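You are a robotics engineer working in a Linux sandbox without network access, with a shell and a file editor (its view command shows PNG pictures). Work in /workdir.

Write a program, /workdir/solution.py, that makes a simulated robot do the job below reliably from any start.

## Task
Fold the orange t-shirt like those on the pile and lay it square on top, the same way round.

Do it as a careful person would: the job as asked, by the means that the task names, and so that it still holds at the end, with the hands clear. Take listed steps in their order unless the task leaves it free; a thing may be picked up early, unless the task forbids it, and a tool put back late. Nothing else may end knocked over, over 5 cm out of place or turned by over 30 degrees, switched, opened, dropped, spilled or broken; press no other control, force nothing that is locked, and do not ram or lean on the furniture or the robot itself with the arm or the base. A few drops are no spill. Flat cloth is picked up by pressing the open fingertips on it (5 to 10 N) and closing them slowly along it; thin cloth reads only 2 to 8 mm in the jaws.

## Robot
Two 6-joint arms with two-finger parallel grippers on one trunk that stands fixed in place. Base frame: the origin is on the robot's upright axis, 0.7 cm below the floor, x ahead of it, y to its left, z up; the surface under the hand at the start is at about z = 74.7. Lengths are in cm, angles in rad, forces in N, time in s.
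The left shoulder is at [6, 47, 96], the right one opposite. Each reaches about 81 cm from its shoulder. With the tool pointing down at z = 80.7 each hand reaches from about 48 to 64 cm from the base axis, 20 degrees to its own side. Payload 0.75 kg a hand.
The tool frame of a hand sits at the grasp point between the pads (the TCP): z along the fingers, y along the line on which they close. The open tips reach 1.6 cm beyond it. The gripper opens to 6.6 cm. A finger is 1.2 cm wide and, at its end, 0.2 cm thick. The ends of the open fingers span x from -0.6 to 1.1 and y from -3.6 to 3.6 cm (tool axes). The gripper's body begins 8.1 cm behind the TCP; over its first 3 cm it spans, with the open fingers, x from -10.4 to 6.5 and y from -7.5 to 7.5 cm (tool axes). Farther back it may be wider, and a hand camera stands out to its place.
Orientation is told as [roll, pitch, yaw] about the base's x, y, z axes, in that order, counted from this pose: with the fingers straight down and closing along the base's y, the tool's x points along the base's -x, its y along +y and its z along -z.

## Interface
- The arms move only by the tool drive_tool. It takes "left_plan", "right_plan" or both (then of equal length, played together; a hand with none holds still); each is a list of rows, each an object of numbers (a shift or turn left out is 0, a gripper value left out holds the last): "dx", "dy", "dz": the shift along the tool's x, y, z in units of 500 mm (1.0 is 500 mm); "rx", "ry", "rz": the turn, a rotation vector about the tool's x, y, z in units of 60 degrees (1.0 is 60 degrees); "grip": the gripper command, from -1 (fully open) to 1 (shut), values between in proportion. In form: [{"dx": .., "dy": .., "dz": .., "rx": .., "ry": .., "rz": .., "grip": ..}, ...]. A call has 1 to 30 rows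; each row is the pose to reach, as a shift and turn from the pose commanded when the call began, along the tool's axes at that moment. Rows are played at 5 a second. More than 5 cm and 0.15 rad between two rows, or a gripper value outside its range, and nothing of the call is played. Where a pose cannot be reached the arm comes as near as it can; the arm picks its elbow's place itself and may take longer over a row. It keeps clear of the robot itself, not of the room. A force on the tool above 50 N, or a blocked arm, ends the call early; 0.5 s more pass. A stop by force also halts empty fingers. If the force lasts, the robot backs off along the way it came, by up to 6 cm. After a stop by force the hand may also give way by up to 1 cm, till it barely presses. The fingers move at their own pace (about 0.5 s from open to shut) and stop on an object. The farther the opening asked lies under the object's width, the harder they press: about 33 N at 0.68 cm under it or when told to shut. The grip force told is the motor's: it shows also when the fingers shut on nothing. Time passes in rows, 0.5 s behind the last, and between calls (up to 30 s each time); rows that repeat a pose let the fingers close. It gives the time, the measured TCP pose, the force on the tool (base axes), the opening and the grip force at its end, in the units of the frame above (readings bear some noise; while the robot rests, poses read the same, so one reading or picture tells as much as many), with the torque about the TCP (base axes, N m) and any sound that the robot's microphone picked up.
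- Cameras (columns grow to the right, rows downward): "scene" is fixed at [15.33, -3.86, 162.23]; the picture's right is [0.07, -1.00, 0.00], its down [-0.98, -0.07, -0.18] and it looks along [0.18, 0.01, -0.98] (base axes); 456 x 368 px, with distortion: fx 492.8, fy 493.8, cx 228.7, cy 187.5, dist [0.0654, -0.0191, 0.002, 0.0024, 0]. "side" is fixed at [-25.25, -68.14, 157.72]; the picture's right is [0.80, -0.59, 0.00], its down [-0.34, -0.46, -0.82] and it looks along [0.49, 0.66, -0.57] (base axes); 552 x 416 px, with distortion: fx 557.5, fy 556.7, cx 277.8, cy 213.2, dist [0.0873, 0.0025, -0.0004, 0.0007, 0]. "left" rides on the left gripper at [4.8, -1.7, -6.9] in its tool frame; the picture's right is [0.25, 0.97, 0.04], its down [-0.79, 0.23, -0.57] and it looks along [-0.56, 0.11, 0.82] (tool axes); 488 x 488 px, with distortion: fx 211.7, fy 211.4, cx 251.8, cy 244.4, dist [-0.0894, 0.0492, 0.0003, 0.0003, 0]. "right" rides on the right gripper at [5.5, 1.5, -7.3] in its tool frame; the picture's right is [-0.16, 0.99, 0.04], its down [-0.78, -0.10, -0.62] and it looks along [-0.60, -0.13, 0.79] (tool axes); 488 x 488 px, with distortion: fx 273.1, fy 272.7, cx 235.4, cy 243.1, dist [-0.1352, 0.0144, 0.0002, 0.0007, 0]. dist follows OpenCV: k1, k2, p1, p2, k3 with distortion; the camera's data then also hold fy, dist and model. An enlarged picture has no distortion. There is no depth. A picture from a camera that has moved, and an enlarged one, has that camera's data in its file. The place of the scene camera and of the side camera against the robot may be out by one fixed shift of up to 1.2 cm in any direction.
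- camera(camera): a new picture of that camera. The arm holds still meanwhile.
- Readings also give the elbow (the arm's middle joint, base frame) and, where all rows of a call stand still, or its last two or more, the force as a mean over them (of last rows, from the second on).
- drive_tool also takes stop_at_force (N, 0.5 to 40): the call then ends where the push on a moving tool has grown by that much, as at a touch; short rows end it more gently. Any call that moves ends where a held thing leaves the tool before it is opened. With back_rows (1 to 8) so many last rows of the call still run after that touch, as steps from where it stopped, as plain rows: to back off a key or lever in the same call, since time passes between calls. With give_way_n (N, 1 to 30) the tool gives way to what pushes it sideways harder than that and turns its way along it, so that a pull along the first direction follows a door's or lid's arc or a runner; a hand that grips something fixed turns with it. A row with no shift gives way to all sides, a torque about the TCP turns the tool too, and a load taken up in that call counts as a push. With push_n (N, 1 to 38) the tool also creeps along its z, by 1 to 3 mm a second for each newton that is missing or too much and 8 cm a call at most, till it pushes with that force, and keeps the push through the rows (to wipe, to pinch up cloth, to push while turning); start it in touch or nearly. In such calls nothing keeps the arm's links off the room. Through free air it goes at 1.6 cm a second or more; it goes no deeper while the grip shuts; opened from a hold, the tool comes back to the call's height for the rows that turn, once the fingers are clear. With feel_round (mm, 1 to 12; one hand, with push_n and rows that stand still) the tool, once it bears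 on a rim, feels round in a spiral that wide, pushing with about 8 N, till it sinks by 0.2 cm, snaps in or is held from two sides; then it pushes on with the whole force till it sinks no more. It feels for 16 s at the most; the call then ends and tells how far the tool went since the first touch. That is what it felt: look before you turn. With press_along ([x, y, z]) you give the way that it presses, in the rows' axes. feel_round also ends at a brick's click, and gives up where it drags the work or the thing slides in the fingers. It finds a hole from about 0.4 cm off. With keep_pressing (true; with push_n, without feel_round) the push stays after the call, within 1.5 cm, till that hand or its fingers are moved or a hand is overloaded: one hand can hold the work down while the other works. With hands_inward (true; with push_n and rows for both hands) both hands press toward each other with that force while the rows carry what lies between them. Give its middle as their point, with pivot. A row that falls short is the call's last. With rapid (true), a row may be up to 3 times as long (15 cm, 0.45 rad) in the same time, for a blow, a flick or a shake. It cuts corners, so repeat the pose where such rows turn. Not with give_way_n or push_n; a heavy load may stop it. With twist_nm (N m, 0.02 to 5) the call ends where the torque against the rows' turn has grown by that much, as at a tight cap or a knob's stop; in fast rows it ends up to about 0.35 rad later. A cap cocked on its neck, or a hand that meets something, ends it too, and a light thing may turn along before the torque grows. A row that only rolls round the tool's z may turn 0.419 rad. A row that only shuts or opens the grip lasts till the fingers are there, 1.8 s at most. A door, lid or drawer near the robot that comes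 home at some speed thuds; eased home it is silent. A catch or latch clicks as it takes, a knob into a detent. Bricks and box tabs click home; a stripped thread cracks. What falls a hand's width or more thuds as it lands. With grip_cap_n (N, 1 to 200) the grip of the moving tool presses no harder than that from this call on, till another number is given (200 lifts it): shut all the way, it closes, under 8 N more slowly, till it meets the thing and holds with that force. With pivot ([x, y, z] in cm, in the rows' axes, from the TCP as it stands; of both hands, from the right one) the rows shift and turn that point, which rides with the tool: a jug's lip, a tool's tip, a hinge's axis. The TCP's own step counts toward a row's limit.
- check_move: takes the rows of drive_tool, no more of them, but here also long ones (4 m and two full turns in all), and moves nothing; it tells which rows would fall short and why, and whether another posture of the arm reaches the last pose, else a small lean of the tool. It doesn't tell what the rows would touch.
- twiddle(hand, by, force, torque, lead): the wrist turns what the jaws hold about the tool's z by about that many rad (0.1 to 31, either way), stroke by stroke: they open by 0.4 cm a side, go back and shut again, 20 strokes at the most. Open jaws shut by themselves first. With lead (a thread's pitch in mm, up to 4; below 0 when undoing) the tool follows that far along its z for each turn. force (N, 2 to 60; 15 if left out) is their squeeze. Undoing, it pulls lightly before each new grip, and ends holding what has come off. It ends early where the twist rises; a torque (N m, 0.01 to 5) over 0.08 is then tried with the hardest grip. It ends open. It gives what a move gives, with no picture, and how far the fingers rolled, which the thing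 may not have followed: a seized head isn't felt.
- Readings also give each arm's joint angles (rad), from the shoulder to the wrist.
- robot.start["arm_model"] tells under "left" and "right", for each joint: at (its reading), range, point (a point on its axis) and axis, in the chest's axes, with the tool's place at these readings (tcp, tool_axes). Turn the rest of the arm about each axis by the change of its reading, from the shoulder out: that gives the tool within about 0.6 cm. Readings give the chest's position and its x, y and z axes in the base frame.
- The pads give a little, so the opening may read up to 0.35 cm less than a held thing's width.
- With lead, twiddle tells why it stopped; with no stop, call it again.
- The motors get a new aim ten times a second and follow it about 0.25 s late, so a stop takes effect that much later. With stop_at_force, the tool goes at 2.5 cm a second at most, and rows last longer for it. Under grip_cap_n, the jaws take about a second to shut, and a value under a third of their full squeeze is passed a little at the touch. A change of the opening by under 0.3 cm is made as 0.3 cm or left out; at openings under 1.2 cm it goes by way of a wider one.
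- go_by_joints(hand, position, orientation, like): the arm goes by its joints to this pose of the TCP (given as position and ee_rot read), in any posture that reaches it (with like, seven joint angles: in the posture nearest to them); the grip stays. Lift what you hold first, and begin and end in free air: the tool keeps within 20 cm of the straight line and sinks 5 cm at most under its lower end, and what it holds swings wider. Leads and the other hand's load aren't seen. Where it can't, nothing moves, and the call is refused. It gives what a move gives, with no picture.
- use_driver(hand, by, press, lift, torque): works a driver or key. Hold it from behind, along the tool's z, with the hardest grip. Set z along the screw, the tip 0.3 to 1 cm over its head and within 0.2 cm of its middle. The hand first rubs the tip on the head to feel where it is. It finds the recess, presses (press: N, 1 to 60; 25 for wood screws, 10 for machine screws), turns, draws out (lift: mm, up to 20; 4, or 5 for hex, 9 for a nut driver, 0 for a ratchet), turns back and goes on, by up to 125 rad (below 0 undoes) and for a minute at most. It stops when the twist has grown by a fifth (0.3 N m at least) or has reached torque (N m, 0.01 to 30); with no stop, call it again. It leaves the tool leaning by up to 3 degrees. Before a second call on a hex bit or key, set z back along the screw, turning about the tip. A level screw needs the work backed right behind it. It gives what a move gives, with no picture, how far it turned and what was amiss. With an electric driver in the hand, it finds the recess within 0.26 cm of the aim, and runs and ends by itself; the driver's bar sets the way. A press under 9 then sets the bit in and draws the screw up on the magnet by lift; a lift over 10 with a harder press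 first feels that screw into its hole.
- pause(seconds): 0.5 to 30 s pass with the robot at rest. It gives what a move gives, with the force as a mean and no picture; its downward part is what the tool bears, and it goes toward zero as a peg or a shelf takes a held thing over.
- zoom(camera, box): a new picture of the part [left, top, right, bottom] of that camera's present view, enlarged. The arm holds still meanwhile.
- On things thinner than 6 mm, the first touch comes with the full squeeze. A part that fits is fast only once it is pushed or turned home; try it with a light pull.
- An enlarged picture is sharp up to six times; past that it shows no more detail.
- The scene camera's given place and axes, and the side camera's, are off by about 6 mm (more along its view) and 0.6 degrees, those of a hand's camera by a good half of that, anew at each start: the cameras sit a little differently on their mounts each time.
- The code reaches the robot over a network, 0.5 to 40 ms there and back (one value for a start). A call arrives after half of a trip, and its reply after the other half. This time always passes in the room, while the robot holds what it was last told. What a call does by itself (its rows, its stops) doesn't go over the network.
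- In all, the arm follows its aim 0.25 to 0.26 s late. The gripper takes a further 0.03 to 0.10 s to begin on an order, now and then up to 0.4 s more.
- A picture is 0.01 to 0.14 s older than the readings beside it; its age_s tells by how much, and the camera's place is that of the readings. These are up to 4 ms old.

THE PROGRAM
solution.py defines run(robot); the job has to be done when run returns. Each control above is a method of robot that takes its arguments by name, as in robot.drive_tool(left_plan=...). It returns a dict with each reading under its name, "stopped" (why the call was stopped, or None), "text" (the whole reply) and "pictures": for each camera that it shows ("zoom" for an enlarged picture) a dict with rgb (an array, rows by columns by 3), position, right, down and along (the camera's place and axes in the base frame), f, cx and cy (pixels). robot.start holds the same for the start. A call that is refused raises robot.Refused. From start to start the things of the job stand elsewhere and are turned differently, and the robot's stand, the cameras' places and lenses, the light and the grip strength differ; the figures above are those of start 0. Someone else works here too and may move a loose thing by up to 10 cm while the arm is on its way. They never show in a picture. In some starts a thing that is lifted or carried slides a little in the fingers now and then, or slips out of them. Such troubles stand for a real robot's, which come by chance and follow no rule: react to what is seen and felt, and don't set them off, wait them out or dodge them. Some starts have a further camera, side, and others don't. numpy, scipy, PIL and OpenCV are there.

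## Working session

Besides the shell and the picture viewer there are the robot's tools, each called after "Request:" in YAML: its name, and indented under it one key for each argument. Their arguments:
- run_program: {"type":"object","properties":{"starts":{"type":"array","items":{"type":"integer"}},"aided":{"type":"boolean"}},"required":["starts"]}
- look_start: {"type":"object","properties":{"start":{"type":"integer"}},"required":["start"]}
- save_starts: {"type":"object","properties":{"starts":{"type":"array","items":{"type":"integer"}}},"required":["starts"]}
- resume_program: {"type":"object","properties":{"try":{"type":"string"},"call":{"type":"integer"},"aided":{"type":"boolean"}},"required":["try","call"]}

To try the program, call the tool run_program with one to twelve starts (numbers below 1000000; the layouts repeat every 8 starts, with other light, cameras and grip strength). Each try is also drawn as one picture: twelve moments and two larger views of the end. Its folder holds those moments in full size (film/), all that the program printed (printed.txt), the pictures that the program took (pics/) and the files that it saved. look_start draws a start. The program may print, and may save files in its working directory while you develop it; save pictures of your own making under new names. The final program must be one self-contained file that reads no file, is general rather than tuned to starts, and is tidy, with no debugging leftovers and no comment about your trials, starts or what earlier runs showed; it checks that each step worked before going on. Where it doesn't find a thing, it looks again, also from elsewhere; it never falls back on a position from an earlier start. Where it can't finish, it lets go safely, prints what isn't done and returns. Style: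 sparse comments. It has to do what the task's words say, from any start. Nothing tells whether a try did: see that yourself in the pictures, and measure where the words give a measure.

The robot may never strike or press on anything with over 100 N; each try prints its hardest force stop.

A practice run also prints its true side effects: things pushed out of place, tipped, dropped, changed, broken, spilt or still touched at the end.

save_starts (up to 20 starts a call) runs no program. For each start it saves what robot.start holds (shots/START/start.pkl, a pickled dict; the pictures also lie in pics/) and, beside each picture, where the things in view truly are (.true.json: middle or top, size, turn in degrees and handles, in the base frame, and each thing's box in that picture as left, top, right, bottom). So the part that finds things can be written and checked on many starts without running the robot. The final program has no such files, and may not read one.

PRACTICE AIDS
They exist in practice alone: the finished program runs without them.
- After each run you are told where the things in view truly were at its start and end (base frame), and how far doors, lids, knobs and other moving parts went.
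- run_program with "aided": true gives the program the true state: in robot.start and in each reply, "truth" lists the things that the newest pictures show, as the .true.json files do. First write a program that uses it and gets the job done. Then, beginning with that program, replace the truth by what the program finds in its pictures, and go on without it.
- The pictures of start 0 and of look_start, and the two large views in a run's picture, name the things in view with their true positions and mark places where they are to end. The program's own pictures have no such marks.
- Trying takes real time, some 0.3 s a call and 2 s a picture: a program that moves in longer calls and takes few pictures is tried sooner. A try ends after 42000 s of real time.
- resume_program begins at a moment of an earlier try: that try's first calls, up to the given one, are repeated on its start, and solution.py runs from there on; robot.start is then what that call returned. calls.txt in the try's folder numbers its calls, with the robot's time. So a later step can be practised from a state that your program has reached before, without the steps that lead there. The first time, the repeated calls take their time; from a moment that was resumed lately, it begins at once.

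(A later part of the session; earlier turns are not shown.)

```bash
cd /workdir/dev && cat stack.py shim.py exp5.py build.sh both.sh; cat mock.py t_mock.py
```

```text
class Stacker(Folder):
    """Laying the folded shirt on the pile."""

    def packet(self, sight, pose):
        """Pose of the middle of the folded shirt's crease, and the shirt's length and width."""
        pose = Pose(*middle(sight.mask), pose.angle)
        places = np.arange(-7, 8)
        for _ in range(2):
            sides, ends = sight.sides_at(pose, places), sight.ends_at(pose, places, 0)
            skew = (np.polyfit(places, sides.mean(1), 1)[0] - np.polyfit(places, ends[:, 1], 1)[0]) / 2
            pose = Pose(*pose.world([0, sides.mean()]), pose.angle + skew)
        length, width = np.percentile(ends[:, 0], 80) - ends[:, 1].mean(), np.mean(sides[:, 0] - sides[:, 1])
        log('packet', pose.origin, np.degrees(pose.angle), 'size %.1f %.1f' % (length, width), 'fill %.2f' % (sight.area / length / width), ends.T[:, ::2], sides.T[:, ::2], self.tee['corners'], self.tee['top_z'] - self.z)  #D
        return Pose(*pose.world([ends[:, 1].mean(), 0]), pose.angle), length, width

    def scoop(self, crease, roll):
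        """Slide one finger under the crease and shut the other onto it; gives how far off its middle they hold."""
        hand, way = self.right, at(crease.axes[0], 0)
        rot = upright(crease.angle, 1) @ turn(roll * UP)
        lower_tip = TIP * rot[:, 2] - 3.6 * rot[:, 1] * np.sign(rot[2, 1])
        pos = at(crease.origin, self.z) - 2 * way - lower_tip
        route = [(pos + 26 * UP, upright(hand.outward(pos) - .6)), (pos + 22 * UP, rot, OPEN), (pos + 4 * UP, rot)]
        expect(self.rig.move({hand: route}), 'the arm could not get to the crease')
        self.rig.steer({hand: (pos + UP, rot)})
        self.rig.move({hand: [(hand.pos - UP, None)]}, step=.3)
        self.rig.move({hand: [(hand.pos + 6.5 * way - .3 * UP, None)]}, step=.8)
        self.peek('slid')  #D
        self.rig.move({hand: [(None, None, SHUT)]}, rest=1)
        self.peek('shut')  #D
        self.check_hold([hand])
        return crease.local(hand.fingertips[:2])[1]

    def lay_on_pile(self, crease, length):
        """The shirt hangs from its crease; drawn back over the pile, it comes to lie face up."""
        hand, pile, way = self.right, self.pile, at(crease.axes[0], 0)
        roll = -np.pi / 2 if .3 < wrap(pile.angle - hand.outward(pile.centre)) < 2.5 else np.pi / 2
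        offset = self.scoop(crease, roll)
        offset += self.offset; log('offset', offset)  #D

        def over(place, height):
            tips = at(pile.centre + np.array([place, -offset]) @ pile.axes, self.z + pile.height + height)
            rot = hand.reaching(tips + TIP * UP, upright(pile.angle + roll))
            return {hand: (tips - TIP * rot[:, 2], rot)}
        lifted, (arrived, rot) = hand.pos + 4 * way + 29 * UP, over(12, 27)[hand]
        halfway = turn(Rot.from_matrix(rot @ hand.rot.T).as_rotvec() / 2) @ hand.rot if roll < 0 else upright(hand.outward(pile.centre))
        self.carry({hand: (hand.pos + 8 * way + 16 * UP, None)}, {hand: (lifted, None)},
                   {hand: ((lifted + arrived) / 2, halfway)}, over(12, 27), step=2.5, rest=2)
        self.peek('above')  #D
        self.carry(over(12, 21), over(4, 20), over(-3, 15), step=2)
        self.covered = True
        self.rig.steer(over(-length / 2 - .8, 2.2), rounds=3, step=1.5)
        self.peek('lain')  #D
        self.rig.move({hand: [(None, None, opening(4)), (hand.pos - at(3 * pile.axes[0], -3), None)]}, step=1)
        self.peek('out')  #D
        self.rig.move({hand: [(hand.pos + 12 * UP, None)]})

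    def overhang(self):
        """How far cloth juts out over the pile: for each of two places on the left, the right, the collar's end and the crease."""
        views, pile = self.look('top', True).views, self.pile
        level = self.z + pile.height + .8
        for view in views:
            view.classify(level, self.top)
        sight, pose = Sight(views, level, polygon(pile.corners())), Pose(*pile.centre, pile.angle)
        over = np.concatenate([abs(sight.sides_at(pose, (5, -6))).T - pile.width / 2, abs(sight.ends_at(pose, (5, -5), 0)).T - pile.length / 2])
        top = max((t for t in self.truth.values() if 'folded' in t['name']), key=lambda t: t['top_z'], default=None)  #D
        log('overhang', over.tolist(), 'lime', [pose.local(p).round(1).tolist() for v in views for p, r in limes(v, level, 1.5)])  #D
        if top: log('true', pose.local(np.array(self.tee['corners'])[:, :2]).round(1).tolist(), 'pile', pose.local(np.array(top['corners'])[:, :2]).round(1).tolist(), 'neck', pose.local(self.tee['neck'][:2]), 'thick', self.tee['top_z'] - top['top_z'])  #D
        return over

    def square_up(self, over):
        pile = self.pile
        pose = Pose(*pile.centre, pile.angle)
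        places = [(over[k, i], [a, s * pile.width / 2], [0, s]) for k, s in enumerate((1, -1)) for i, a in enumerate((4, -5))]
        for amount, spot, out in sorted(places + [(over[3].max(), [-pile.length / 2, 0], [-1, 0])], reverse=True):
            if amount > 1.2:
                spot, out = pose.world(spot), out @ pose.axes
                self.shove(spot + (amount + 2.6) * out, spot + 1.1 * out, pile.height - 1.8)
class Shim:
    def __init__(self, robot):
        self._r = robot
        self.start = {'chest position': [0, 0, 96], **robot.start}
        self.start['arm_model'] = {n: {'point': [None, [6, 47 * s, 0]]} for n, s in (('left', 1), ('right', -1))}
        self.start['pictures'] = {k: {'rgb': np.zeros(s)} for k, s in (('scene', (368, 456)), ('left', (488, 488)), ('right', (488, 488)))}
        log('start keys', list(robot.start))
    def __getattr__(self, k): return getattr(self._r, k)


def run(robot):
    try: main(Shim(robot))
    except Exception:
        import traceback; log(traceback.format_exc()); print(traceback.format_exc()[-150:])
    pickle.dump(TRACK, open('track.pkl', 'wb')); log('real', time.time() - T0)
DATA = {21: ([[22.0, -57.2], [81.3, -56.9], [80.8, 51.6], [21.5, 51.3]], 73.85, [[-0.0069, 0.0003, -0.0119, 0.1768, 0.3302, 0.8826], [0.0225, 0.0255, 0.0209, -0.0549, 0.0639, -0.0361], [0.0369, 0.0486, 0.0531, -0.0951, 0.0125, 0.1082], [0.0175, 0.0311, 0.0273, 0.0483, -0.0491, -0.1236], [0.028, 0.0524, 0.0539, 0.0127, -0.0621, 0.041], [0.0072, 0.0268, 0.0273, -0.2178, 0.1626, -0.3838], [0.0211, 0.0586, 0.0486, 0.2718, -0.193, -0.0694]]), 18: ([[25.7, -53.8], [75.4, -55.6], [79.3, 51.9], [29.6, 53.7]], 73.75, [[0.0004, -0.0174, -0.01, 0.3822, -0.8291, 0.7673], [-0.004, 0.0303, -0.0211, -0.4242, 0.095, 0.1735], [-0.0064, -0.0024, -0.0676, -0.0424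, -0.009, -0.3493], [-0.0082, 0.0444, -0.0203, -0.0391, 0.2774, 0.0797], [0.0031, 0.0029, -0.0684, 0.1138, -0.1415, -0.2825], [-0.0108, 0.0481, -0.0149, -0.0335, 0.3399, -0.1413], [0.02, 0.0074, -0.0657, 0.3499, -0.3981, -0.178]])}



def main(robot):
    job = Stacker(robot); L, R = job.hands; rig = job.rig
    table, z, ERRORS = DATA[21 if robot.start['clock'] < 228 else 18]; log('clock', robot.start['clock'])
    job.table = np.array(table); job.top = polygon(job.table); job.z = 74.2 if type(robot._r).__name__ == 'Mock' else z; rig.floor = job.z - .6
    job.known = V = job.shoot(True)
    if type(robot._r).__name__ != 'Mock':
        for v, e in zip(V, ERRORS): v.error = np.array(e); v.find_grain(job.z)
        log([len(p) for a, b, p in register(V[7:], V[:7], job.z, .01)[1]], [v.error for v in V[6:]])
    sight = job.interpret(V, 'survey')
    def peek(tag):
        job.snap(tag, 'scene', (45, 14, job.z + 3), 62)
    job.peek = peek
    if robot.start['clock'] > 228:
        job.turn_over(sight, find_sides(sight)[0]); sight = job.look('over'); log([(s.sign, s.pose.angle) for s in find_sides(sight)], sight.face_up)
    side = next(s for s in find_sides(sight) if job.lies_open(sight, s))
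    pose = job.fold_hem(*job.fold_far(job.fold_near(sight, side)))
    crease, length, width = job.packet(job.look('hem'), pose)
    job.watch(L, (64, crease.origin[1] + 20, 88), at(crease.origin, job.z))
    job.peek = lambda tag: job.snap(tag, 'left', R.fingertips, 26)
    job.shove(crease.world([-3, 0]), crease.world([4, 0]), .3)
    crease, length, width = job.packet(job.look('shoved', True), pose)
    job.watch(L, (64, crease.origin[1] + 20, 88), at(crease.origin, job.z))
    def peek(tag):
        if tag in ('slid', 'shut'): job.snap(tag, 'left', R.fingertips, 20)
        if tag == 'shut': job.park([L])
        if tag in ('slid', 'shut'): return
        job.watch(L, (54, 22, 92), at(job.pile.centre, job.z + 12))
        job.snap(tag, 'left', at(job.pile.centre, job.z + 12), 36); job.snap(tag, 'scene', at(job.pile.centre, job.z + 8), 38)
    job.peek = peek; job.offset = -2
    job.lay_on_pile(crease, length)
    job.square_up(job.overhang())
    job.overhang(); peek('end')
#!/bin/bash
cd /workdir/dev
for f in "$@"; do cat $f.py; echo; echo; done > ../solution.py
python3 -m py_compile ../solution.py && wc -l ../solution.py; rm -rf ../__pycache__
#!/bin/bash
# both.sh RUN startK lookregex scale cols snapregex px cols
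cd /workdir/dev; python3 mont.py $1 $2 "$3" $4 $5 ${YY:-50,-14}; cp ../m.png ../m1.png; python3 snaps.py $1_$2 "$6" $7 $8; python3 -c "
import cv2,numpy as np
a,b=cv2.imread('/workdir/m1.png'),cv2.imread('/workdir/m.png'); w=max(a.shape[1],b.shape[1]); p=lambda i:np.pad(i,((0,0),(0,w-i.shape[1]),(0,0))); cv2.imwrite('/workdir/m.png',np.vstack([p(a),p(b)]))"
"""Kinematic stand-in for the robot: only for catching Python errors and refused rows."""
import pickle, numpy as np, cv2, os, sys
from scipy.spatial.transform import Rotation as Rot
DOWN = np.diag([-1., 1., -1.])
sys.path.insert(0,'/workdir/dev'); from ik import ik, LIM
import traceback
def where(): return [f'{f.name}:{f.lineno}' for f in traceback.extract_stack() if f.filename=='solution.py' and f.name not in ('play','move','carry','run','main','steer')]
class Refused(Exception): pass
class Mock:
    Refused = Refused
    def __init__(self, k=0):
        self.start = pickle.load(open(f'/workdir/shots/{k}/start.pkl', 'rb')); s = self.start
        self.z = 74.2; self.clock = 0
        self.pose = {h: [np.array(s[h + '_position']), Rot.from_euler('xyz', s[h + '_ee_rot']).as_matrix() @ DOWN, -1.] for h in ('left', 'right')}
        self.mount = {}; self.q = {h: ik(h, *self.pose[h][:2]) for h in self.pose}; self.said = set()
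        for h in self.pose:
            p, R, _ = self.pose[h]; c = s['pictures'][h]
            self.mount[h] = {k: R.T @ (np.array(c[k]) - (p if k == 'position' else 0)) for k in ('position', 'right', 'down', 'along')}
        rng = np.random.default_rng(0); n = cv2.GaussianBlur(rng.normal(size=(1200, 1800)).astype('f4'), (0, 0), 9, sigmaY=2.); n /= n.std()
        self.wood = (np.array([200, 170, 120]) * (1 + .05 * n[..., None])).astype('f4')
        self.wood[~self.poly([[22, -60], [80, -60], [80, 48], [22, 48]])] = 60
        self.pile = np.array([48., -36]), .4
        self.shapes = []; self.tee = None; self.on_release = lambda: None
    def say(self, *a):
        k = (a[0], a[1], str(where()))
        if k not in self.said: self.said.add(k); print(*a, where())
    def px(self, p): return ((np.array([110, 90]) - np.asarray(p, float)) * 10)[..., ::-1]
    def poly(self, p):
        m = np.zeros((1200, 1800), 'u1'); cv2.fillPoly(m, [self.px(p).astype('i4')], 1); return m > 0
    def reply(self, **kw):
        r = dict(stopped=None, text='', clock=self.clock); r.update(kw)
        for h, (p, R, g) in self.pose.items():
            q = p.copy(); q[2] = max(q[2], self.z + 1.6 * -R[2, 2])
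            r.update({h + '_position': q.tolist(), h + '_ee_rot': Rot.from_matrix(R @ DOWN.T).as_euler('xyz').tolist(), h + '_finger_gap': max(.4, 3.3 * (1 - g)), h + '_contact_force': [0, 0, 0]})
        return r
    def drive_tool(self, left_plan=None, right_plan=None, **o):
        stopped = None; released = False
        if left_plan and right_plan: assert len(left_plan) == len(right_plan)
        for h, plan in (('left', left_plan), ('right', right_plan)):
            if not plan: continue
            assert 1 <= len(plan) <= 30
            p0, R0, g0 = self.pose[h]; sh = np.array([6, 47 if h == 'left' else -47, 96]); k = 3 if o.get('rapid') else 1
            for row in plan:
                p = p0 + R0 @ np.array([row['dx'], row['dy'], row['dz']]) * 50; R = R0 @ Rot.from_rotvec(np.array([row['rx'], row['ry'], row['rz']]) * np.pi / 3).as_matrix()
                assert np.linalg.norm(p - self.pose[h][0]) <= 5 * k and Rot.from_matrix(R.T @ self.pose[h][1]).magnitude() <= .15 * k and abs(row['grip']) <= 1, (h, p, self.pose[h][0], Rot.from_matrix(R.T @ self.pose[h][1]).magnitude())
                if np.linalg.norm(p - 20 * R[:, 2] - sh) > 60.2: self.say('out of reach', h, p)
                q = ik(h, p, R, self.q[h]); bad = (q < LIM[:, 0] + .02) | (q > LIM[:, 1] - [0, 0, 0, .1, .05, .1]) | (abs(q) > 2.95)
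                if bad[[0, 1, 3, 4, 5]].any(): self.say('limit', h, np.flatnonzero(bad) + 1, p.round(), q.round(2))
                if abs(q - self.q[h]).max() > .6: self.say('fast', h, p.round(), q.round(2))
                self.q[h] = q
                self.pose[h] = [p, R, row['grip']]
                if o.get('stop_at_force') and p[2] < self.z + 1.6: stopped = 'force'; break
            released |= g0 > .9 and self.pose[h][2] < .5
        self.clock += len(left_plan or right_plan) * .2 + .5
        if released: self.on_release()
        return self.reply(stopped=stopped)
    def go_by_joints(self, hand, position, orientation):
        self.pose[hand][:2] = np.array(position), Rot.from_euler('xyz', orientation).as_matrix() @ DOWN; self.q[hand] = ik(hand, *self.pose[hand][:2]); return self.reply()
    def zoom(self, camera, box):
        c = dict(self.start['pictures'][camera])
        if camera in self.pose:
            p, R, _ = self.pose[camera]; c.update({k: R @ v + (p if k == 'position' else 0) for k, v in self.mount[camera].items()})
        w, h = 2 * (box[2] - box[0]), 2 * (box[3] - box[1]); f, cx, cy = 2 * c['f'], 2 * (c['cx'] - box[0]), 2 * (c['cy'] - box[1])
        u, v = np.meshgrid(np.arange(w), np.arange(h)); d = ((u - cx) / f)[..., None] * np.array(c['right']) + ((v - cy) / f)[..., None] * np.array(c['down']) + np.array(c['along']); e = np.array(c['position'])
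        def hit(z): return e[:2] + d[..., :2] * ((z - e[2]) / np.minimum(d[..., 2], -.01))[..., None]
        tex = self.wood.copy()
        for pts, col in self.shapes: tex[self.poly(pts)] = col
        q = self.px(hit(self.z)).astype('f4'); rgb = cv2.remap(tex, q[..., 0], q[..., 1], cv2.INTER_LINEAR, borderValue=(60, 60, 60))
        ce, a = self.pile; A = np.array([[np.cos(a), np.sin(a)], [-np.sin(a), np.cos(a)]])
        for hh in (0, 1.4, 2.8, 4.2, 5.6):
            l = (hit(self.z + hh) - ce) @ A.T; rgb[(abs(l) < [10.8, 9.7]).all(-1)] = (200, 105, 45)
        rgb[np.linalg.norm(l - [-3.6, 0], axis=-1) < 4.3] = (160, 200, 80)
        out = dict(rgb=rgb.clip(0, 255).astype('u1'), f=f, cx=cx, cy=cy, **{k: c[k] for k in ('position', 'right', 'down', 'along')})
        return self.reply(pictures={'zoom': out}, truth=[self.tee] if self.tee else [])
    def camera(self, camera):
        r = self.zoom(camera, [0, 0, 244, 244]); r['pictures'][camera] = r['pictures']['zoom']; return r
ORANGE = (200, 105, 45)
HALF = np.array([[0, 5.5], [-3.5, 15], [-9, 23.5], [-17, 19], [-15, 15.5], [-43, 16]]); FLAT = np.vstack([HALF, HALF[::-1] * [1, -1]])
DIAG = np.vstack([HALF, [[-15, -16], [-9, -23.5], [-3.5, -15], [0, -5.5]]])
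def place(p, xy, a): return np.array(p) @ np.array([[np.cos(a), np.sin(a)], [-np.sin(a), np.cos(a)]]) + xy
def load():
    os.makedirs('/tmp/mock', exist_ok=True); os.chdir('/tmp/mock'); ns = {}; exec(compile(open('/workdir/solution.py').read(), 'solution.py', 'exec'), ns); return ns
import sys; sys.path.insert(0,'/workdir/dev')
from mock import *
ns=load(); m=Mock()
H=ns['HALF']; F=np.vstack([H,H[::-1]*[1,-1]])
def state(poly):
    m.shapes=[(poly,ORANGE)] if poly is not None else []; m.tee=dict(name='orange t-shirt',top_z=76,corners=[[0,0,0]],own_corners=[],neck=[49,39,0],lies_open=.5)
A=F.copy(); A[:,1]=A[:,1].clip(None,9.5); B=A.copy(); B[:,1]=B[:,1].clip(-9.5); P=B.copy(); P[:,0]=P[:,0].clip(-22.6)
S=dict(laid=place(F,[39,40],1.55),near=place(A,[39,40],1.55),far=place(B,[39,40],1.55),hem=place(P,[39,22],1.55),shoved=place(P,[39,26],1.55),top=None)
state(place(F,[51 if len(sys.argv)<2 else 44,39],1.5))
for name in ('look','glance'):
    def lk(self,tag,*a,f=getattr(ns['Bench'],name)):
        if tag in S: state(S[tag])
        return f(self,tag,*a)
    setattr(ns['Bench'],name,lk)
m.start["clock"]=float(sys.argv[1]) if len(sys.argv)>1 else 0; ns["run"](m)
```

```bash
cd /workdir && ls runs | tail -5; ls runs/013_start21; grep -v "^  [lr] " runs/013_start21/log.txt | cut -c1-400; cat dev/mont.py dev/snaps.py dev/raw.py dev/off.py
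```

```text
010_start26
010_start27
011_start21
012_start21
013_start21
calls.txt
film
film.png
log.txt
look01_survey.jpg
look01_survey.pkl
look04_laid.jpg
look04_laid.pkl
look08_near.jpg
look08_near.pkl
look12_far.jpg
look12_far.pkl
look14_drawn.jpg
look14_drawn.pkl
look18_hem.jpg
look18_hem.pkl
pics
printed.txt
snap02_hung.jpg
snap03_dragged.jpg
snap05_over.jpg
snap06_over.jpg
snap07_wiped.jpg
snap09_over.jpg
snap10_over.jpg
snap11_wiped.jpg
snap13_drawn.jpg
snap15_over.jpg
snap16_over.jpg
snap17_wiped.jpg
snap19_shoved.jpg
solution.py
track.pkl
start keys ['stopped', 'text', 'clock', 'left_position', 'left_ee_rot', 'left_contact_force', 'left_torque', 'left_finger_gap', 'left_finger_force', 'left_joint angles', 'left_elbow', 'right_position', 'right_ee_rot', 'right_contact_force', 'right_torque', 'right_finger_gap', 'right_finger_force', 'right_joint angles', 'right_elbow', 'chest position', 'chest axes', '1.53 times; it has an f, cx and
clock 209.4
[6, 0, 15, 0, 25, 4, 51, 19, 6, 47, 0, 55, 0, 38, 19] [array([ 0.02,  0.06,  0.05,  0.27, -0.19, -0.07]), array([ 0.05,  0.03,  0.05,  0.19,  0.3 , -0.06]), array([ 0.06,  0.01,  0.05, -0.23,  0.5 , -0.07])]
pile [ 53.75 -18.93] -4 [22.   22.09  5.28]
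LOOK 1 survey area 1623 [[62.2, -6.3, 75.3], [32.6, -2.6, 74.0], [24.7, 31.6, 75.8], [71.0, 24.5, 74.6]] [48.7, 38.8, 74.2] 0.89 real 19
pinch left [28.1  30.69] 1 [  0.   0. -89.]
pinch right [35.95 -3.12] 1 [ 0.  0. 91.]
LOOK 4 laid area 1345 [[55.3, -6.5, 75.1], [27.4, -2.0, 76.9], [22.2, 29.4, 80.5], [64.4, 27.6, 74.7]] [39.9, 38.9, 74.5] 0.85 real 152
laid [39.96 39.88] 89.3145348981644 wanted [39.   41.41] [1.  0.5 0.3 0.2 0.1 0.2 0.2 0.3 0.3 0.3 0.3 0.4 0.3 0.3 0.3 0.2 0.1 0.2 0.3 0.3 0.3 0.3 0.2 0.2 0.2 0.1 0.2 0.5 0.1 0.2 0.2 0.1 0.2 0.3 0.2]
fold side 1 [[-13.0, 22.01293677952358], [-44.6, 12.6]] (9.9, 8.9) [[41.4206539501995, 26.860385513357826], [33.63020619825995, -4.648669621976097]]
LOOK 8 near area 1267 [[56.4, -6.5, 75.1], [34.7, -4.0, 76.3], [46.1, 26.3, 76.6], [64.3, 27.6, 74.7]] [40.0, 38.9, 74.2] 0.7 real 247
half [40.14 40.04] 89.58936665899299 near [ 9.5  9.8 10.  10.1 10.1  9.9  9.7  9.5  9.2  9.   8.6  8.2  7.8] fit 1.0 False
pinch left [61.65 26.88] 180 [ -0. -14. -76.]
pinch right [52.82 -4.96] 180 [  0. -19.  70.]
fold side -1 [[-13.0, -21.599999999999998], [-44.900000000000006, -13.000000000000002]] (np.float64(10.041666666666666), np.float64(9.341666666666667)) [[39.133927950927436, 27.04252091488003], [46.105120764844635, -4.908261090435424]]
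LOOK 12 far area 854 [[43.7, -5.5, 77.3], [35.7, -4.3, 76.3], [44.9, 25.9, 76.2], [37.0, 27.6, 75.9]] [40.6, 38.6, 74.2] 0.48 real 387
strip [43.15 38.85] 84.39401125213462 widths [14.5 16.3 17.8 18.9 19.9 20.4 20.2 20.4 20.2 20.  19.8 19.5 19.1] middles [ 0.55  0.35  0.1  -0.15 -0.35 -0.4  -0.3  -0.1  -0.1   0.1   0.1   0.15  0.25] hems [-44.8 -47. ] chest 8.716666666666667
pinch left [45.61 -2.89] 67 [ -0. -22. -23.]
pinch right [31.47 -3.71] 67 [  0.   0. 162.]
LOOK 14 drawn area 241 [[44.2, -13.4, 94.0], [36.7, -15.9, 89.7], [44.3, 6.8, 76.2], [36.6, 9.1, 75.9]] [41.0, 19.9, 74.0] 0.4 real 493
drawn 20.106659086266184 pull 12.0 true 18.705346829182297 [np.float64(18.669817068143118), np.float64(17.990742312486702)]
LOOK 18 hem area 433 [[45.2, 23.3, 78.5], [40.0, 15.5, 75.4], [45.3, 11.1, 75.8], [37.5, 11.8, 75.6]] [39.7, 23.0, 74.4] 0.25 real 623
packet [42.   11.65] 98.82027002239282 size 22.7 19.9 fill 0.96 [[ 11.2  12.   11.4  11.3  11.5  11.7  12.4  11.8]
 [ -9.8 -10.2 -10.5 -10.6 -10.8 -11.1 -11.4 -11.4]] [[ 11.   10.7  10.6  10.1  10.    9.8   9.5   9. ]
 [ -9.9  -9.6  -9.5  -9.8  -9.8  -9.9 -10.  -10.2]] [[32.3, 21.8, 74.2], [32.4, -1.5, 76.1], [52.5, 3.7, 76.2], [50.1, 21.8, 74.2]] 6.550000000000011
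shove [44.11 -1.91] [43.03  5.  ] True
Traceback (most recent call last):
  File "solution.py", line 1203, in run
    try: main(Shim(robot))
         ~~~~^^^^^^^^^^^^^
  File "solution.py", line 1233, in main
    crease, length, width = job.packet(job.look('shoved', True), pose)
                                       ~~~~~~~~^^^^^^^^^^^^^^^^
  File "solution.py", line 764, in look
    views = self.shoot(pile_too)
  File "solution.py", line 725, in shoot
    self.park(self.hands)
    ~~~~~~~~~^^^^^^^^^^^^
  File "solution.py", line 717, in park
    if not self.rig.move(routes):
           ~~~~~~~~~~~~~^^^^^^^^
  File "solution.py", line 177, in move
    return self.play({hand: paths[hand] + [state[hand]] * rest for hand in routes}, **options)
           ~~~~~~~~~^^^^^^^^^^^^^^^^^^^^^^^^^^^^^^^^^^^^^^^^^^^^^^^^^^^^^^^^^^^^^^^^^^^^^^^^^^
  File "solution.py", line 145, in play
    self.note(self.robot.drive_tool(**plans, **options))
              ~~~~~~~~~~~~~~~~~~~~~^^^^^^^^^^^^^^^^^^^^
Refused: row 7 steps farther than a row can; nothing moved

real 659.7282092571259
import sys,glob,pickle,cv2,numpy as np,re
run=sys.argv[1]; starts=sys.argv[2].split(','); pat=sys.argv[3]; sc=float(sys.argv[4]); cols=int(sys.argv[5]) if len(sys.argv)>5 else 0
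y0,y1=(int(v) for v in (sys.argv[6].split(',') if len(sys.argv)>6 else (52,-26)))
rows=[]
for k in starts:
    row=[]
    for f in sorted(glob.glob(f'/workdir/runs/{run}_*{k}/look*.jpg')):
        if not re.search(pat,f.split('/')[-1]): continue
        im=cv2.imread(f); d=pickle.load(open(f[:-3]+'pkl','rb'))
        px=lambda p:(int((64-p[1])*5),int((88-p[0])*5))
        for t in d['truth']:
            if 'own_corners' in t:
                for i,c in enumerate(t['own_corners']): cv2.circle(im,px(c),3,[(255,0,0),(255,255,0),(0,255,0),(255,0,255)][i],-1)
        im=cv2.resize(im[40:355,(64-y0)*5:(64-y1)*5],None,fx=sc,fy=sc,interpolation=cv2.INTER_AREA if sc<1 else cv2.INTER_CUBIC)
        cv2.putText(im,f.split('/')[-2].split('start')[-1]+' '+f.split('look')[-1][:-4],(2,12),0,.45,(0,0,0),1); row.append(im)
    if row: rows.append(row)
if cols: a=sum(rows,[]); rows=[a[i:i+cols] for i in range(0,len(a),cols)]
n=max(map(len,rows)); cv2.imwrite('/workdir/m.png',np.vstack([np.hstack(r+[r[0]*0]*(n-len(r))) for r in rows]))
import sys,glob,cv2,numpy as np,re
fs=[f for d in sys.argv[1].split(',') for f in sorted(glob.glob(f'/workdir/runs/{d}*/snap*.jpg')) if re.search(sys.argv[2],f.split('/')[-1])]; n=int(sys.argv[3]); cols=int(sys.argv[4])
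ims=[]
for f in fs:
    im=cv2.resize(cv2.imread(f),(n,n),interpolation=cv2.INTER_AREA); cv2.putText(im,f.split('/')[-2].split('start')[-1]+' '+f.split('snap')[-1][:-4],(2,12),0,.45,(255,255,255),1); ims.append(im)
ims+=[ims[0]*0]*(-len(ims)%cols); cv2.imwrite('/workdir/m.png',np.vstack([np.hstack(ims[i:i+cols]) for i in range(0,len(ims),cols)]))
exec(open('/workdir/dev/off.py').read())
ims=[]; x,y,size=map(float,sys.argv[1].split(',')); n=int(sys.argv[2])
for spec in sys.argv[3:]:
    f,ks=spec.split(':'); d=pickle.load(open(glob.glob('/workdir/runs/'+f+'*.pkl')[0],'rb')); V=load_views(d)
    for k in ks:
        v=V[int(k)]; r=v.rays(np.array([[x,y]]),d['z']+1)[0]; w=unit(r); a=unit(np.cross(w,[1,0,.3])); b=np.cross(w,a); g=np.linspace(-size/2,size/2,n); R=r+g[None,:,None]*a+g[:,None,None]*b; im=np.zeros((n,n,3),'u1')
        for t in v.tiles:
            D=R@t['along']; o=cv2.remap(t['rgb'],(R@t['right']/D*t['f']+t['cx']).astype('f4'),(R@t['down']/D*t['f']+t['cy']).astype('f4'),cv2.INTER_CUBIC); im=np.maximum(im,o)
        ims.append(im[...,::-1])
cv2.imwrite('/workdir/m.png',np.hstack(ims))
import os,sys,glob; os.makedirs('/tmp/mock',exist_ok=True); os.chdir('/tmp/mock')
for _f in ('motion','vision','scene','shirt','job'): exec(compile(open(f'/workdir/dev/{_f}.py').read(),_f+'.py','exec'))
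def load_views(d):
    V=[]
    for tiles,tool,e in d['views']:
        v=View([{**t,'rgb':cv2.imdecode(t['rgb'],1)} for t in tiles],tool); v.error=e; V.append(v)
    return V
def load_look(f,full=False):
    d=pickle.load(open(f,'rb')); p=d['pile']; d['pile']=Block(p['centre'],p['angle'],p['length'],p['width'],p['height']); d['pile'].lime=p['lime']
    if full:
        V=load_views(d); top=polygon(d['table'])
        for v in V: v.classify(d['z'],top)
        s=Sight(V,d['z'],top,d['pile'])
    else:
        s=Sight.__new__(Sight); s.mask=np.unpackbits(d['mask']).reshape(GRID.shape[:2])>0; s.area=area(s.mask)
        s.depth=blur(ndimage.distance_transform_edt(s.mask)-ndimage.distance_transform_edt(~s.mask),.3)/SCALE
    d['im']=cv2.imread(f[:-3]+'jpg'); d['tee']=next((t for t in d['truth'] if 'own_corners' in t),None)
    if not full:
        c=chroma(d['im'][...,::-1]); s.green=morph((c[...,0]<-.02)&(c[...,1]>.2),cv2.MORPH_CLOSE,.6)&s.mask
    return s,d
def line(im,pts,col,closed=True): cv2.polylines(im,[np.round(to_pixels(pts)*16).astype('i4')],closed,col,1,cv2.LINE_AA,4)
def dot(im,p,col,r=2): cv2.circle(im,tuple(np.round(to_pixels(p[:2])).astype(int).tolist()),r,col,-1)
def sheet(ims,cols,sc=1,box=(52,-26)):
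    ims=[cv2.resize(i[30:360,(64-box[0])*5:(64-box[1])*5],None,fx=sc,fy=sc,interpolation=cv2.INTER_AREA if sc<1 else cv2.INTER_CUBIC) for i in ims]; ims+=[ims[0]*0]*(-len(ims)%cols)
    cv2.imwrite('/workdir/m.png',np.vstack([np.hstack(ims[i:i+cols]) for i in range(0,len(ims),cols)]))
def text(im,s,row=0): cv2.putText(im,s,(66,48+18*row),0,.55,(255,255,255),3); cv2.putText(im,s,(66,48+18*row),0,.55,(0,0,0),1)
```

```bash
cd /workdir/dev && ./both.sh 013 start21 "." 1.2 4 "." 330 5
```

```text
(no output)
```

View /workdir/m.png

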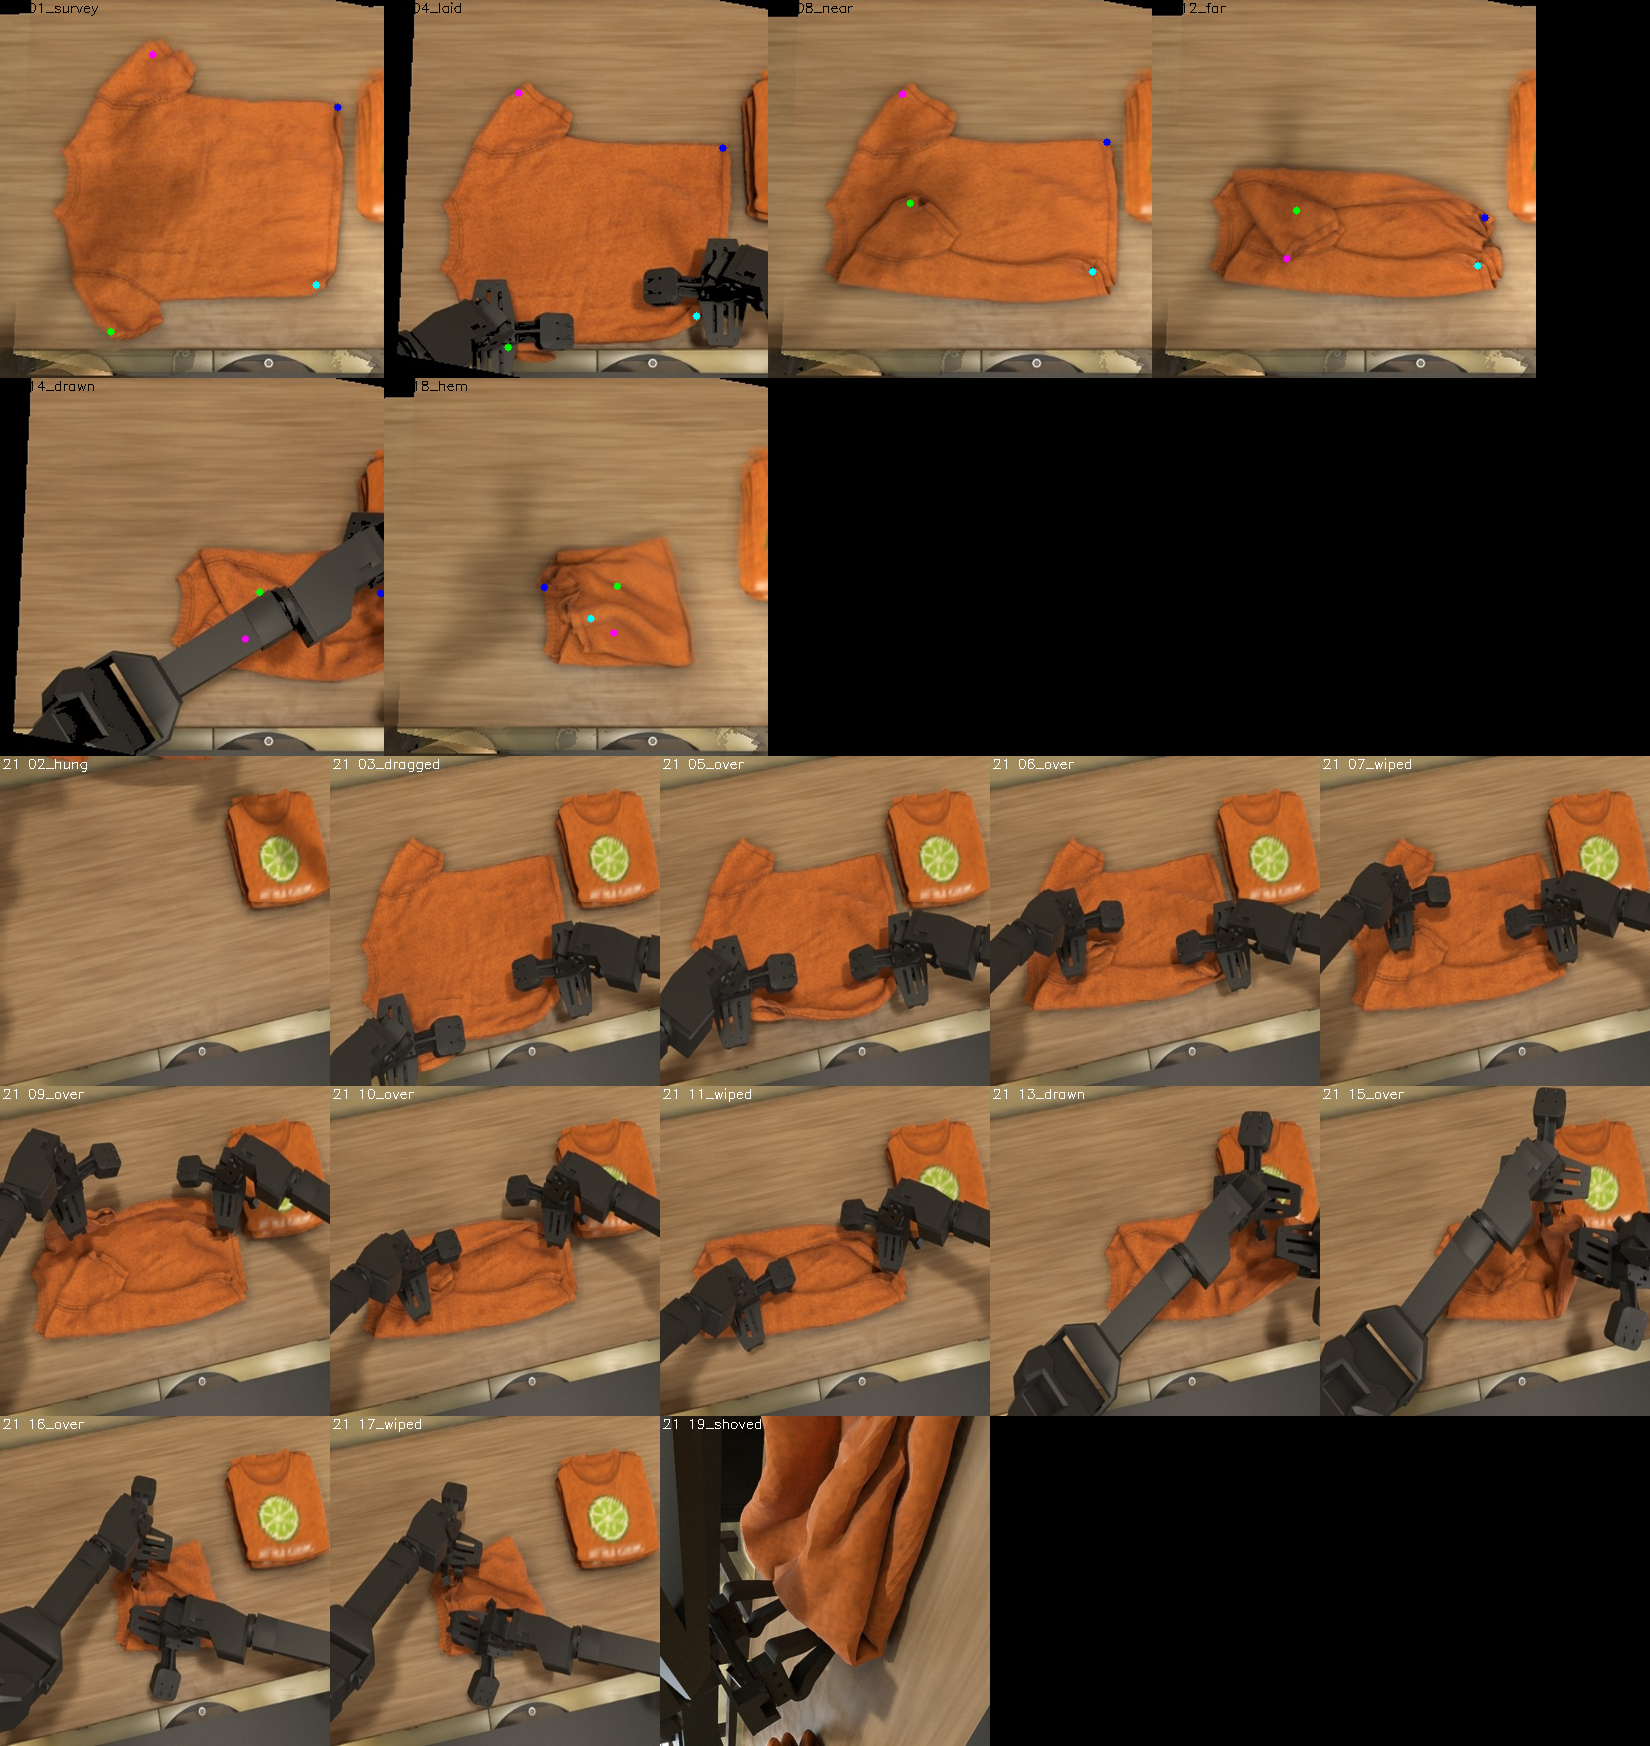

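View /workdir/start0/pics/000_scene.png

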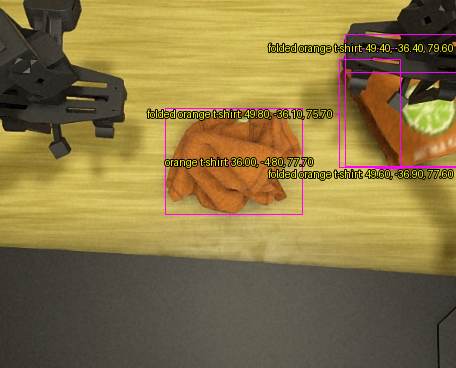

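```bash
cd /workdir && ls runs; for r in runs/008* runs/009* runs/011* runs/012*; do echo $r; ls $r | grep jpg | tr '\n' ' '; echo; done; ls runs/010_start26 | grep jpg | tr '\n' ' '; grep -n "^  r" runs/013_start21/log.txt | sed -n 8,48p | cut -c1-150
```

```text
003_start0
004_start1
004_start2
004_start3
004_start5
005_start0
005_start1
005_start2
005_start3
005_start4
005_start5
005_start6
005_start7
006_start1
006_start10
006_start11
006_start12
006_start14
006_start15
006_start2
006_start4
006_start5
006_start8
007_start16
007_start17
007_start18
007_start19
007_start20
007_start21
007_start22
007_start23
007_start24
007_start25
007_start26
007_start27
008_start21
009_start21
010_start12
010_start14
010_start15
010_start16
010_start19
010_start20
010_start21
010_start22
010_start23
010_start25
010_start26
010_start27
011_start21
012_start21
013_start21
runs/008_start21
look01_survey.jpg look10_near.jpg look11_slid.jpg look20_far.jpg look24_hem.jpg look25_drawn.jpg look34_end.jpg snap02_top_l.jpg snap03_top_r.jpg snap04_down_l.jpg snap05_down_r.jpg snap06_open_l.jpg snap07_open_r.jpg snap08_wiped_l.jpg snap09_wiped_r.jpg snap12_top_l.jpg snap13_top_r.jpg snap14_down_l.jpg snap15_down_r.jpg snap16_open_l.jpg snap17_open_r.jpg snap18_wiped_l.jpg snap19_wiped_r.jpg snap21_top.jpg snap22_down.jpg snap23_wiped.jpg snap26_set.jpg snap27_slid.jpg snap28_shut.jpg snap29_hang.jpg snap30_over.jpg snap31_half.jpg snap32_laid.jpg snap33_out.jpg 
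runs/009_start21
look01_survey.jpg look07_hem.jpg look10_drawn.jpg look25_end.jpg snap02_before.jpg snap03_after.jpg snap04_top.jpg snap05_down.jpg snap06_wiped.jpg snap08_before.jpg snap09_after.jpg snap11_slid.jpg snap12_slid.jpg snap13_shut.jpg snap14_shut.jpg snap15_over.jpg snap16_over.jpg snap17_half.jpg snap18_half.jpg snap19_laid.jpg snap20_laid.jpg snap21_out.jpg snap22_out.jpg snap23_patted.jpg snap24_patted.jpg 
runs/011_start21

runs/012_start21
look01_survey.jpg look03_laid.jpg look07_near.jpg snap02_hung.jpg snap04_over.jpg snap05_over.jpg snap06_wiped.jpg 
21:  r t229.3 (3s) cmd [33.6 -2.9 76.8] err [-0.  -0.6 -0.6] F [-0.8 -2.   2.5] gap 4.51 
23:  r t230.0 (5s) cmd [33.7 -2.6 77. ] err [-0.2 -0.9 -0.9] F [-4.5 -8.6  3. ] gap 4.51 
25:  r t232.6 (22s) cmd [36.  -2.5 77. ] err [-1.   0.  -1.7] F [-7.9 -7.7  9.4] gap 0.29 {'push_n': 6}
27:  r t237.1 (40s) cmd [ 66.   -3.2 117.4] err [ 0.1  0.3 -2.6] F [-12.5  -7.8  -3.7] gap 0.26 
29:  r t240.5 (27s) cmd [38.  -3.2 84.4] err [ 0.  -0.5 -1.1] F [-0.4 -0.8  2.2] gap 0.26 
31:  r t242.4 (16s) cmd [29.  -2.7 81.5] err [ 0.  -0.6 -2.2] F [ 4.6  9.2 -2.7] gap 0.26 
33:  r t243.8 (11s) cmd [28.  -2.6 80.1] err [ 0.1 -0.6 -1.6] F [ 3.6  4.9 -1.2] gap 0.26 
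38:  r t245.7 (16s) cmd [30.4 -4.  81. ] err [-0.5 -0.5 -2.3] F [ 2.9  6.3 -3.9] gap 0.26 
40:  r t246.5 (6s) cmd [31.  -4.1 81.8] err [-0.8 -0.9 -2.6] F [-1.4  0.4 -3.9] gap 0.26 
42:  r t248.6 (21s) cmd [34.4 -3.8 79.3] err [-0.7 -0.6 -1.4] F [-4.9 -8.   1.6] gap 0.26 
44:  r t249.4 (7s) cmd [34.3 -4.1 78. ] err [-0.4 -0.1 -0.9] F [0.3 0.8 2.1] gap 0.26 
46:  r t250.1 (7s) cmd [34.  -4.6 77.6] err [-0.5 -0.2 -1.4] F [1.8 4.6 0.2] gap 0.26 
48:  r t251.8 (12s) cmd [38.5 -4.6 77.6] err [-0.7 -0.6 -1.4] F [-7.  -7.3  1.6] gap 2.46 
50:  r t253.0 (8s) cmd [38.5 -4.6 87.6] err [-0.7 -0.5 -2.9] F [-0.9 -0.4 -3.3] gap 2.46 
52:  r t257.2 (3s) cmd [ 30. -45. 112.] err [ 0.1 -0.1 -1.1] F [2.9 0.  0.5] gap 6.60 
54:  r t260.7 (1s) cmd [ 34. -21. 119.] err [ 0.1 -0.  -0.7] F [-5.4 -5.3 -8.2] gap 6.60 
56:  r t261.9 (1s) cmd [ 37.5 -20.  120. ] err [ 0.2 -0.1 -0.7] F [-7.2 -7.1 -8.8] gap 6.60 
58:  r t263.2 (1s) cmd [ 41. -19. 120.] err [ 0.2 -0.2 -0.2] F [1.4 0.8 3.2] gap 6.60 
64:  r t267.7 (4s) cmd [54.7 -6.5 79. ] err [-0.5 -0.1 -0.7] F [1.9 3.1 3.2] gap 4.53 
66:  r t268.4 (5s) cmd [55.2 -6.5 76.9] err [-0.9 -0.  -0.9] F [-10.3  -7.4   4.8] gap 4.53 
68:  r t269.2 (7s) cmd [55.6 -6.5 77.1] err [-1.  -0.  -1.1] F [-12.5  -8.3   2.8] gap 4.53 
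70:  r t271.7 (26s) cmd [53.5 -5.7 77.1] err [ 1.1 -0.2 -1.8] F [9.6 4.3 7.4] gap 0.31 {'push_n': 6}
73:  r t274.1 (22s) cmd [48.2 -4.4 80.2] err [-0.4 -0.3 -2.1] F [-10.4 -11.8   1.2] gap 0.31 
75:  r t274.8 (6s) cmd [49.5 -4.6 81.5] err [-0.9 -0.2 -3.2] F [-4.3 -4.  -2.2] gap 0.31 
77:  r t276.7 (16s) cmd [47.  -4.7 79.8] err [-0.1 -0.4 -1.9] F [-10.  -11.2   0.9] gap 0.31 
79:  r t277.5 (7s) cmd [46.2 -4.6 78.6] err [-0.  -0.2 -2.1] F [6.2 5.  0.4] gap 0.31 
81:  r t278.2 (8s) cmd [46.1 -4.7 78.7] err [-0.2 -0.4 -2.8] F [11.  11.2 -1.8] gap 0.31 
83:  r t280.0 (15s) cmd [41.6 -4.7 78.7] err [-0.2 -0.5 -3. ] F [ 9.9  9.7 -4.1] gap 2.51 
85:  r t281.1 (6s) cmd [41.6 -4.7 88.7] err [-0.3 -0.5 -3.4] F [ 1.2 -1.  -4.2] gap 2.51 
87:  r t284.5 (4s) cmd [ 30. -45. 112.] err [ 0.2  0.5 -1.3] F [5.1 0.8 3.1] gap 6.56 
89:  r t288.0 (1s) cmd [ 34. -21. 119.] err [ 0.1 -0.4 -0.7] F [-5.9 -5.9 -7.6] gap 6.56 
91:  r t289.2 (1s) cmd [ 37.5 -20.  120. ] err [ 0.1 -0.2 -0.7] F [-0.9  0.  -0.1] gap 6.56 
93:  r t290.4 (1s) cmd [ 41. -19. 120.] err [ 0.2 -0.1 -0.4] F [-3.1 -2.9 -2.6] gap 6.56 
96:  r t294.3 (2s) cmd [ 34.  -24.   99.8] err [-0.1  0.2 -0.8] F [3.8 3.9 1.1] gap 6.56 
100:  r t297.4 (5s) cmd [30.6 -6.3 79.1] err [-0.  -0.3 -0.5] F [1.3 0.7 2.5] gap 5.37 
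102:  r t298.1 (7s) cmd [30.6 -6.  76.8] err [-0.1 -0.7 -0.5] F [-1.3 -2.5  2.3] gap 5.37 
104:  r t298.9 (10s) cmd [30.7 -5.6 76.9] err [-0.2 -0.8 -0.7] F [-2.7 -7.1  1.6] gap 5.35 
106:  r t301.4 (35s) cmd [31.5 -3.  76.9] err [-0.  -0.6 -1.6] F [-4.7 -8.9  9.5] gap 0.20 {'push_n': 6}
108:  r t303.5 (19s) cmd [32.1  2.3 93.4] err [-0.1 -0.5 -1.6] F [ -5.9 -11.7  -1.7] gap 0.20 
110:  r t305.8 (19s) cmd [ 30.4 -15.2  95.1] err [-0.3  0.1 -1.4] F [4.  6.4 0.2] gap 0.20 
112:  r t306.6 (5s) cmd [ 30.6 -15.7  94.9] err [-0.3  0.  -1.4] F [ 4.   7.6 -0.6] gap 0.20 
```

```bash
cd /workdir/dev && ./both.sh 008 start21 "near|far|hem|drawn" 1.05 4 "(top|down|open|wiped)_r" 400 4
```

```text
(no output)
```

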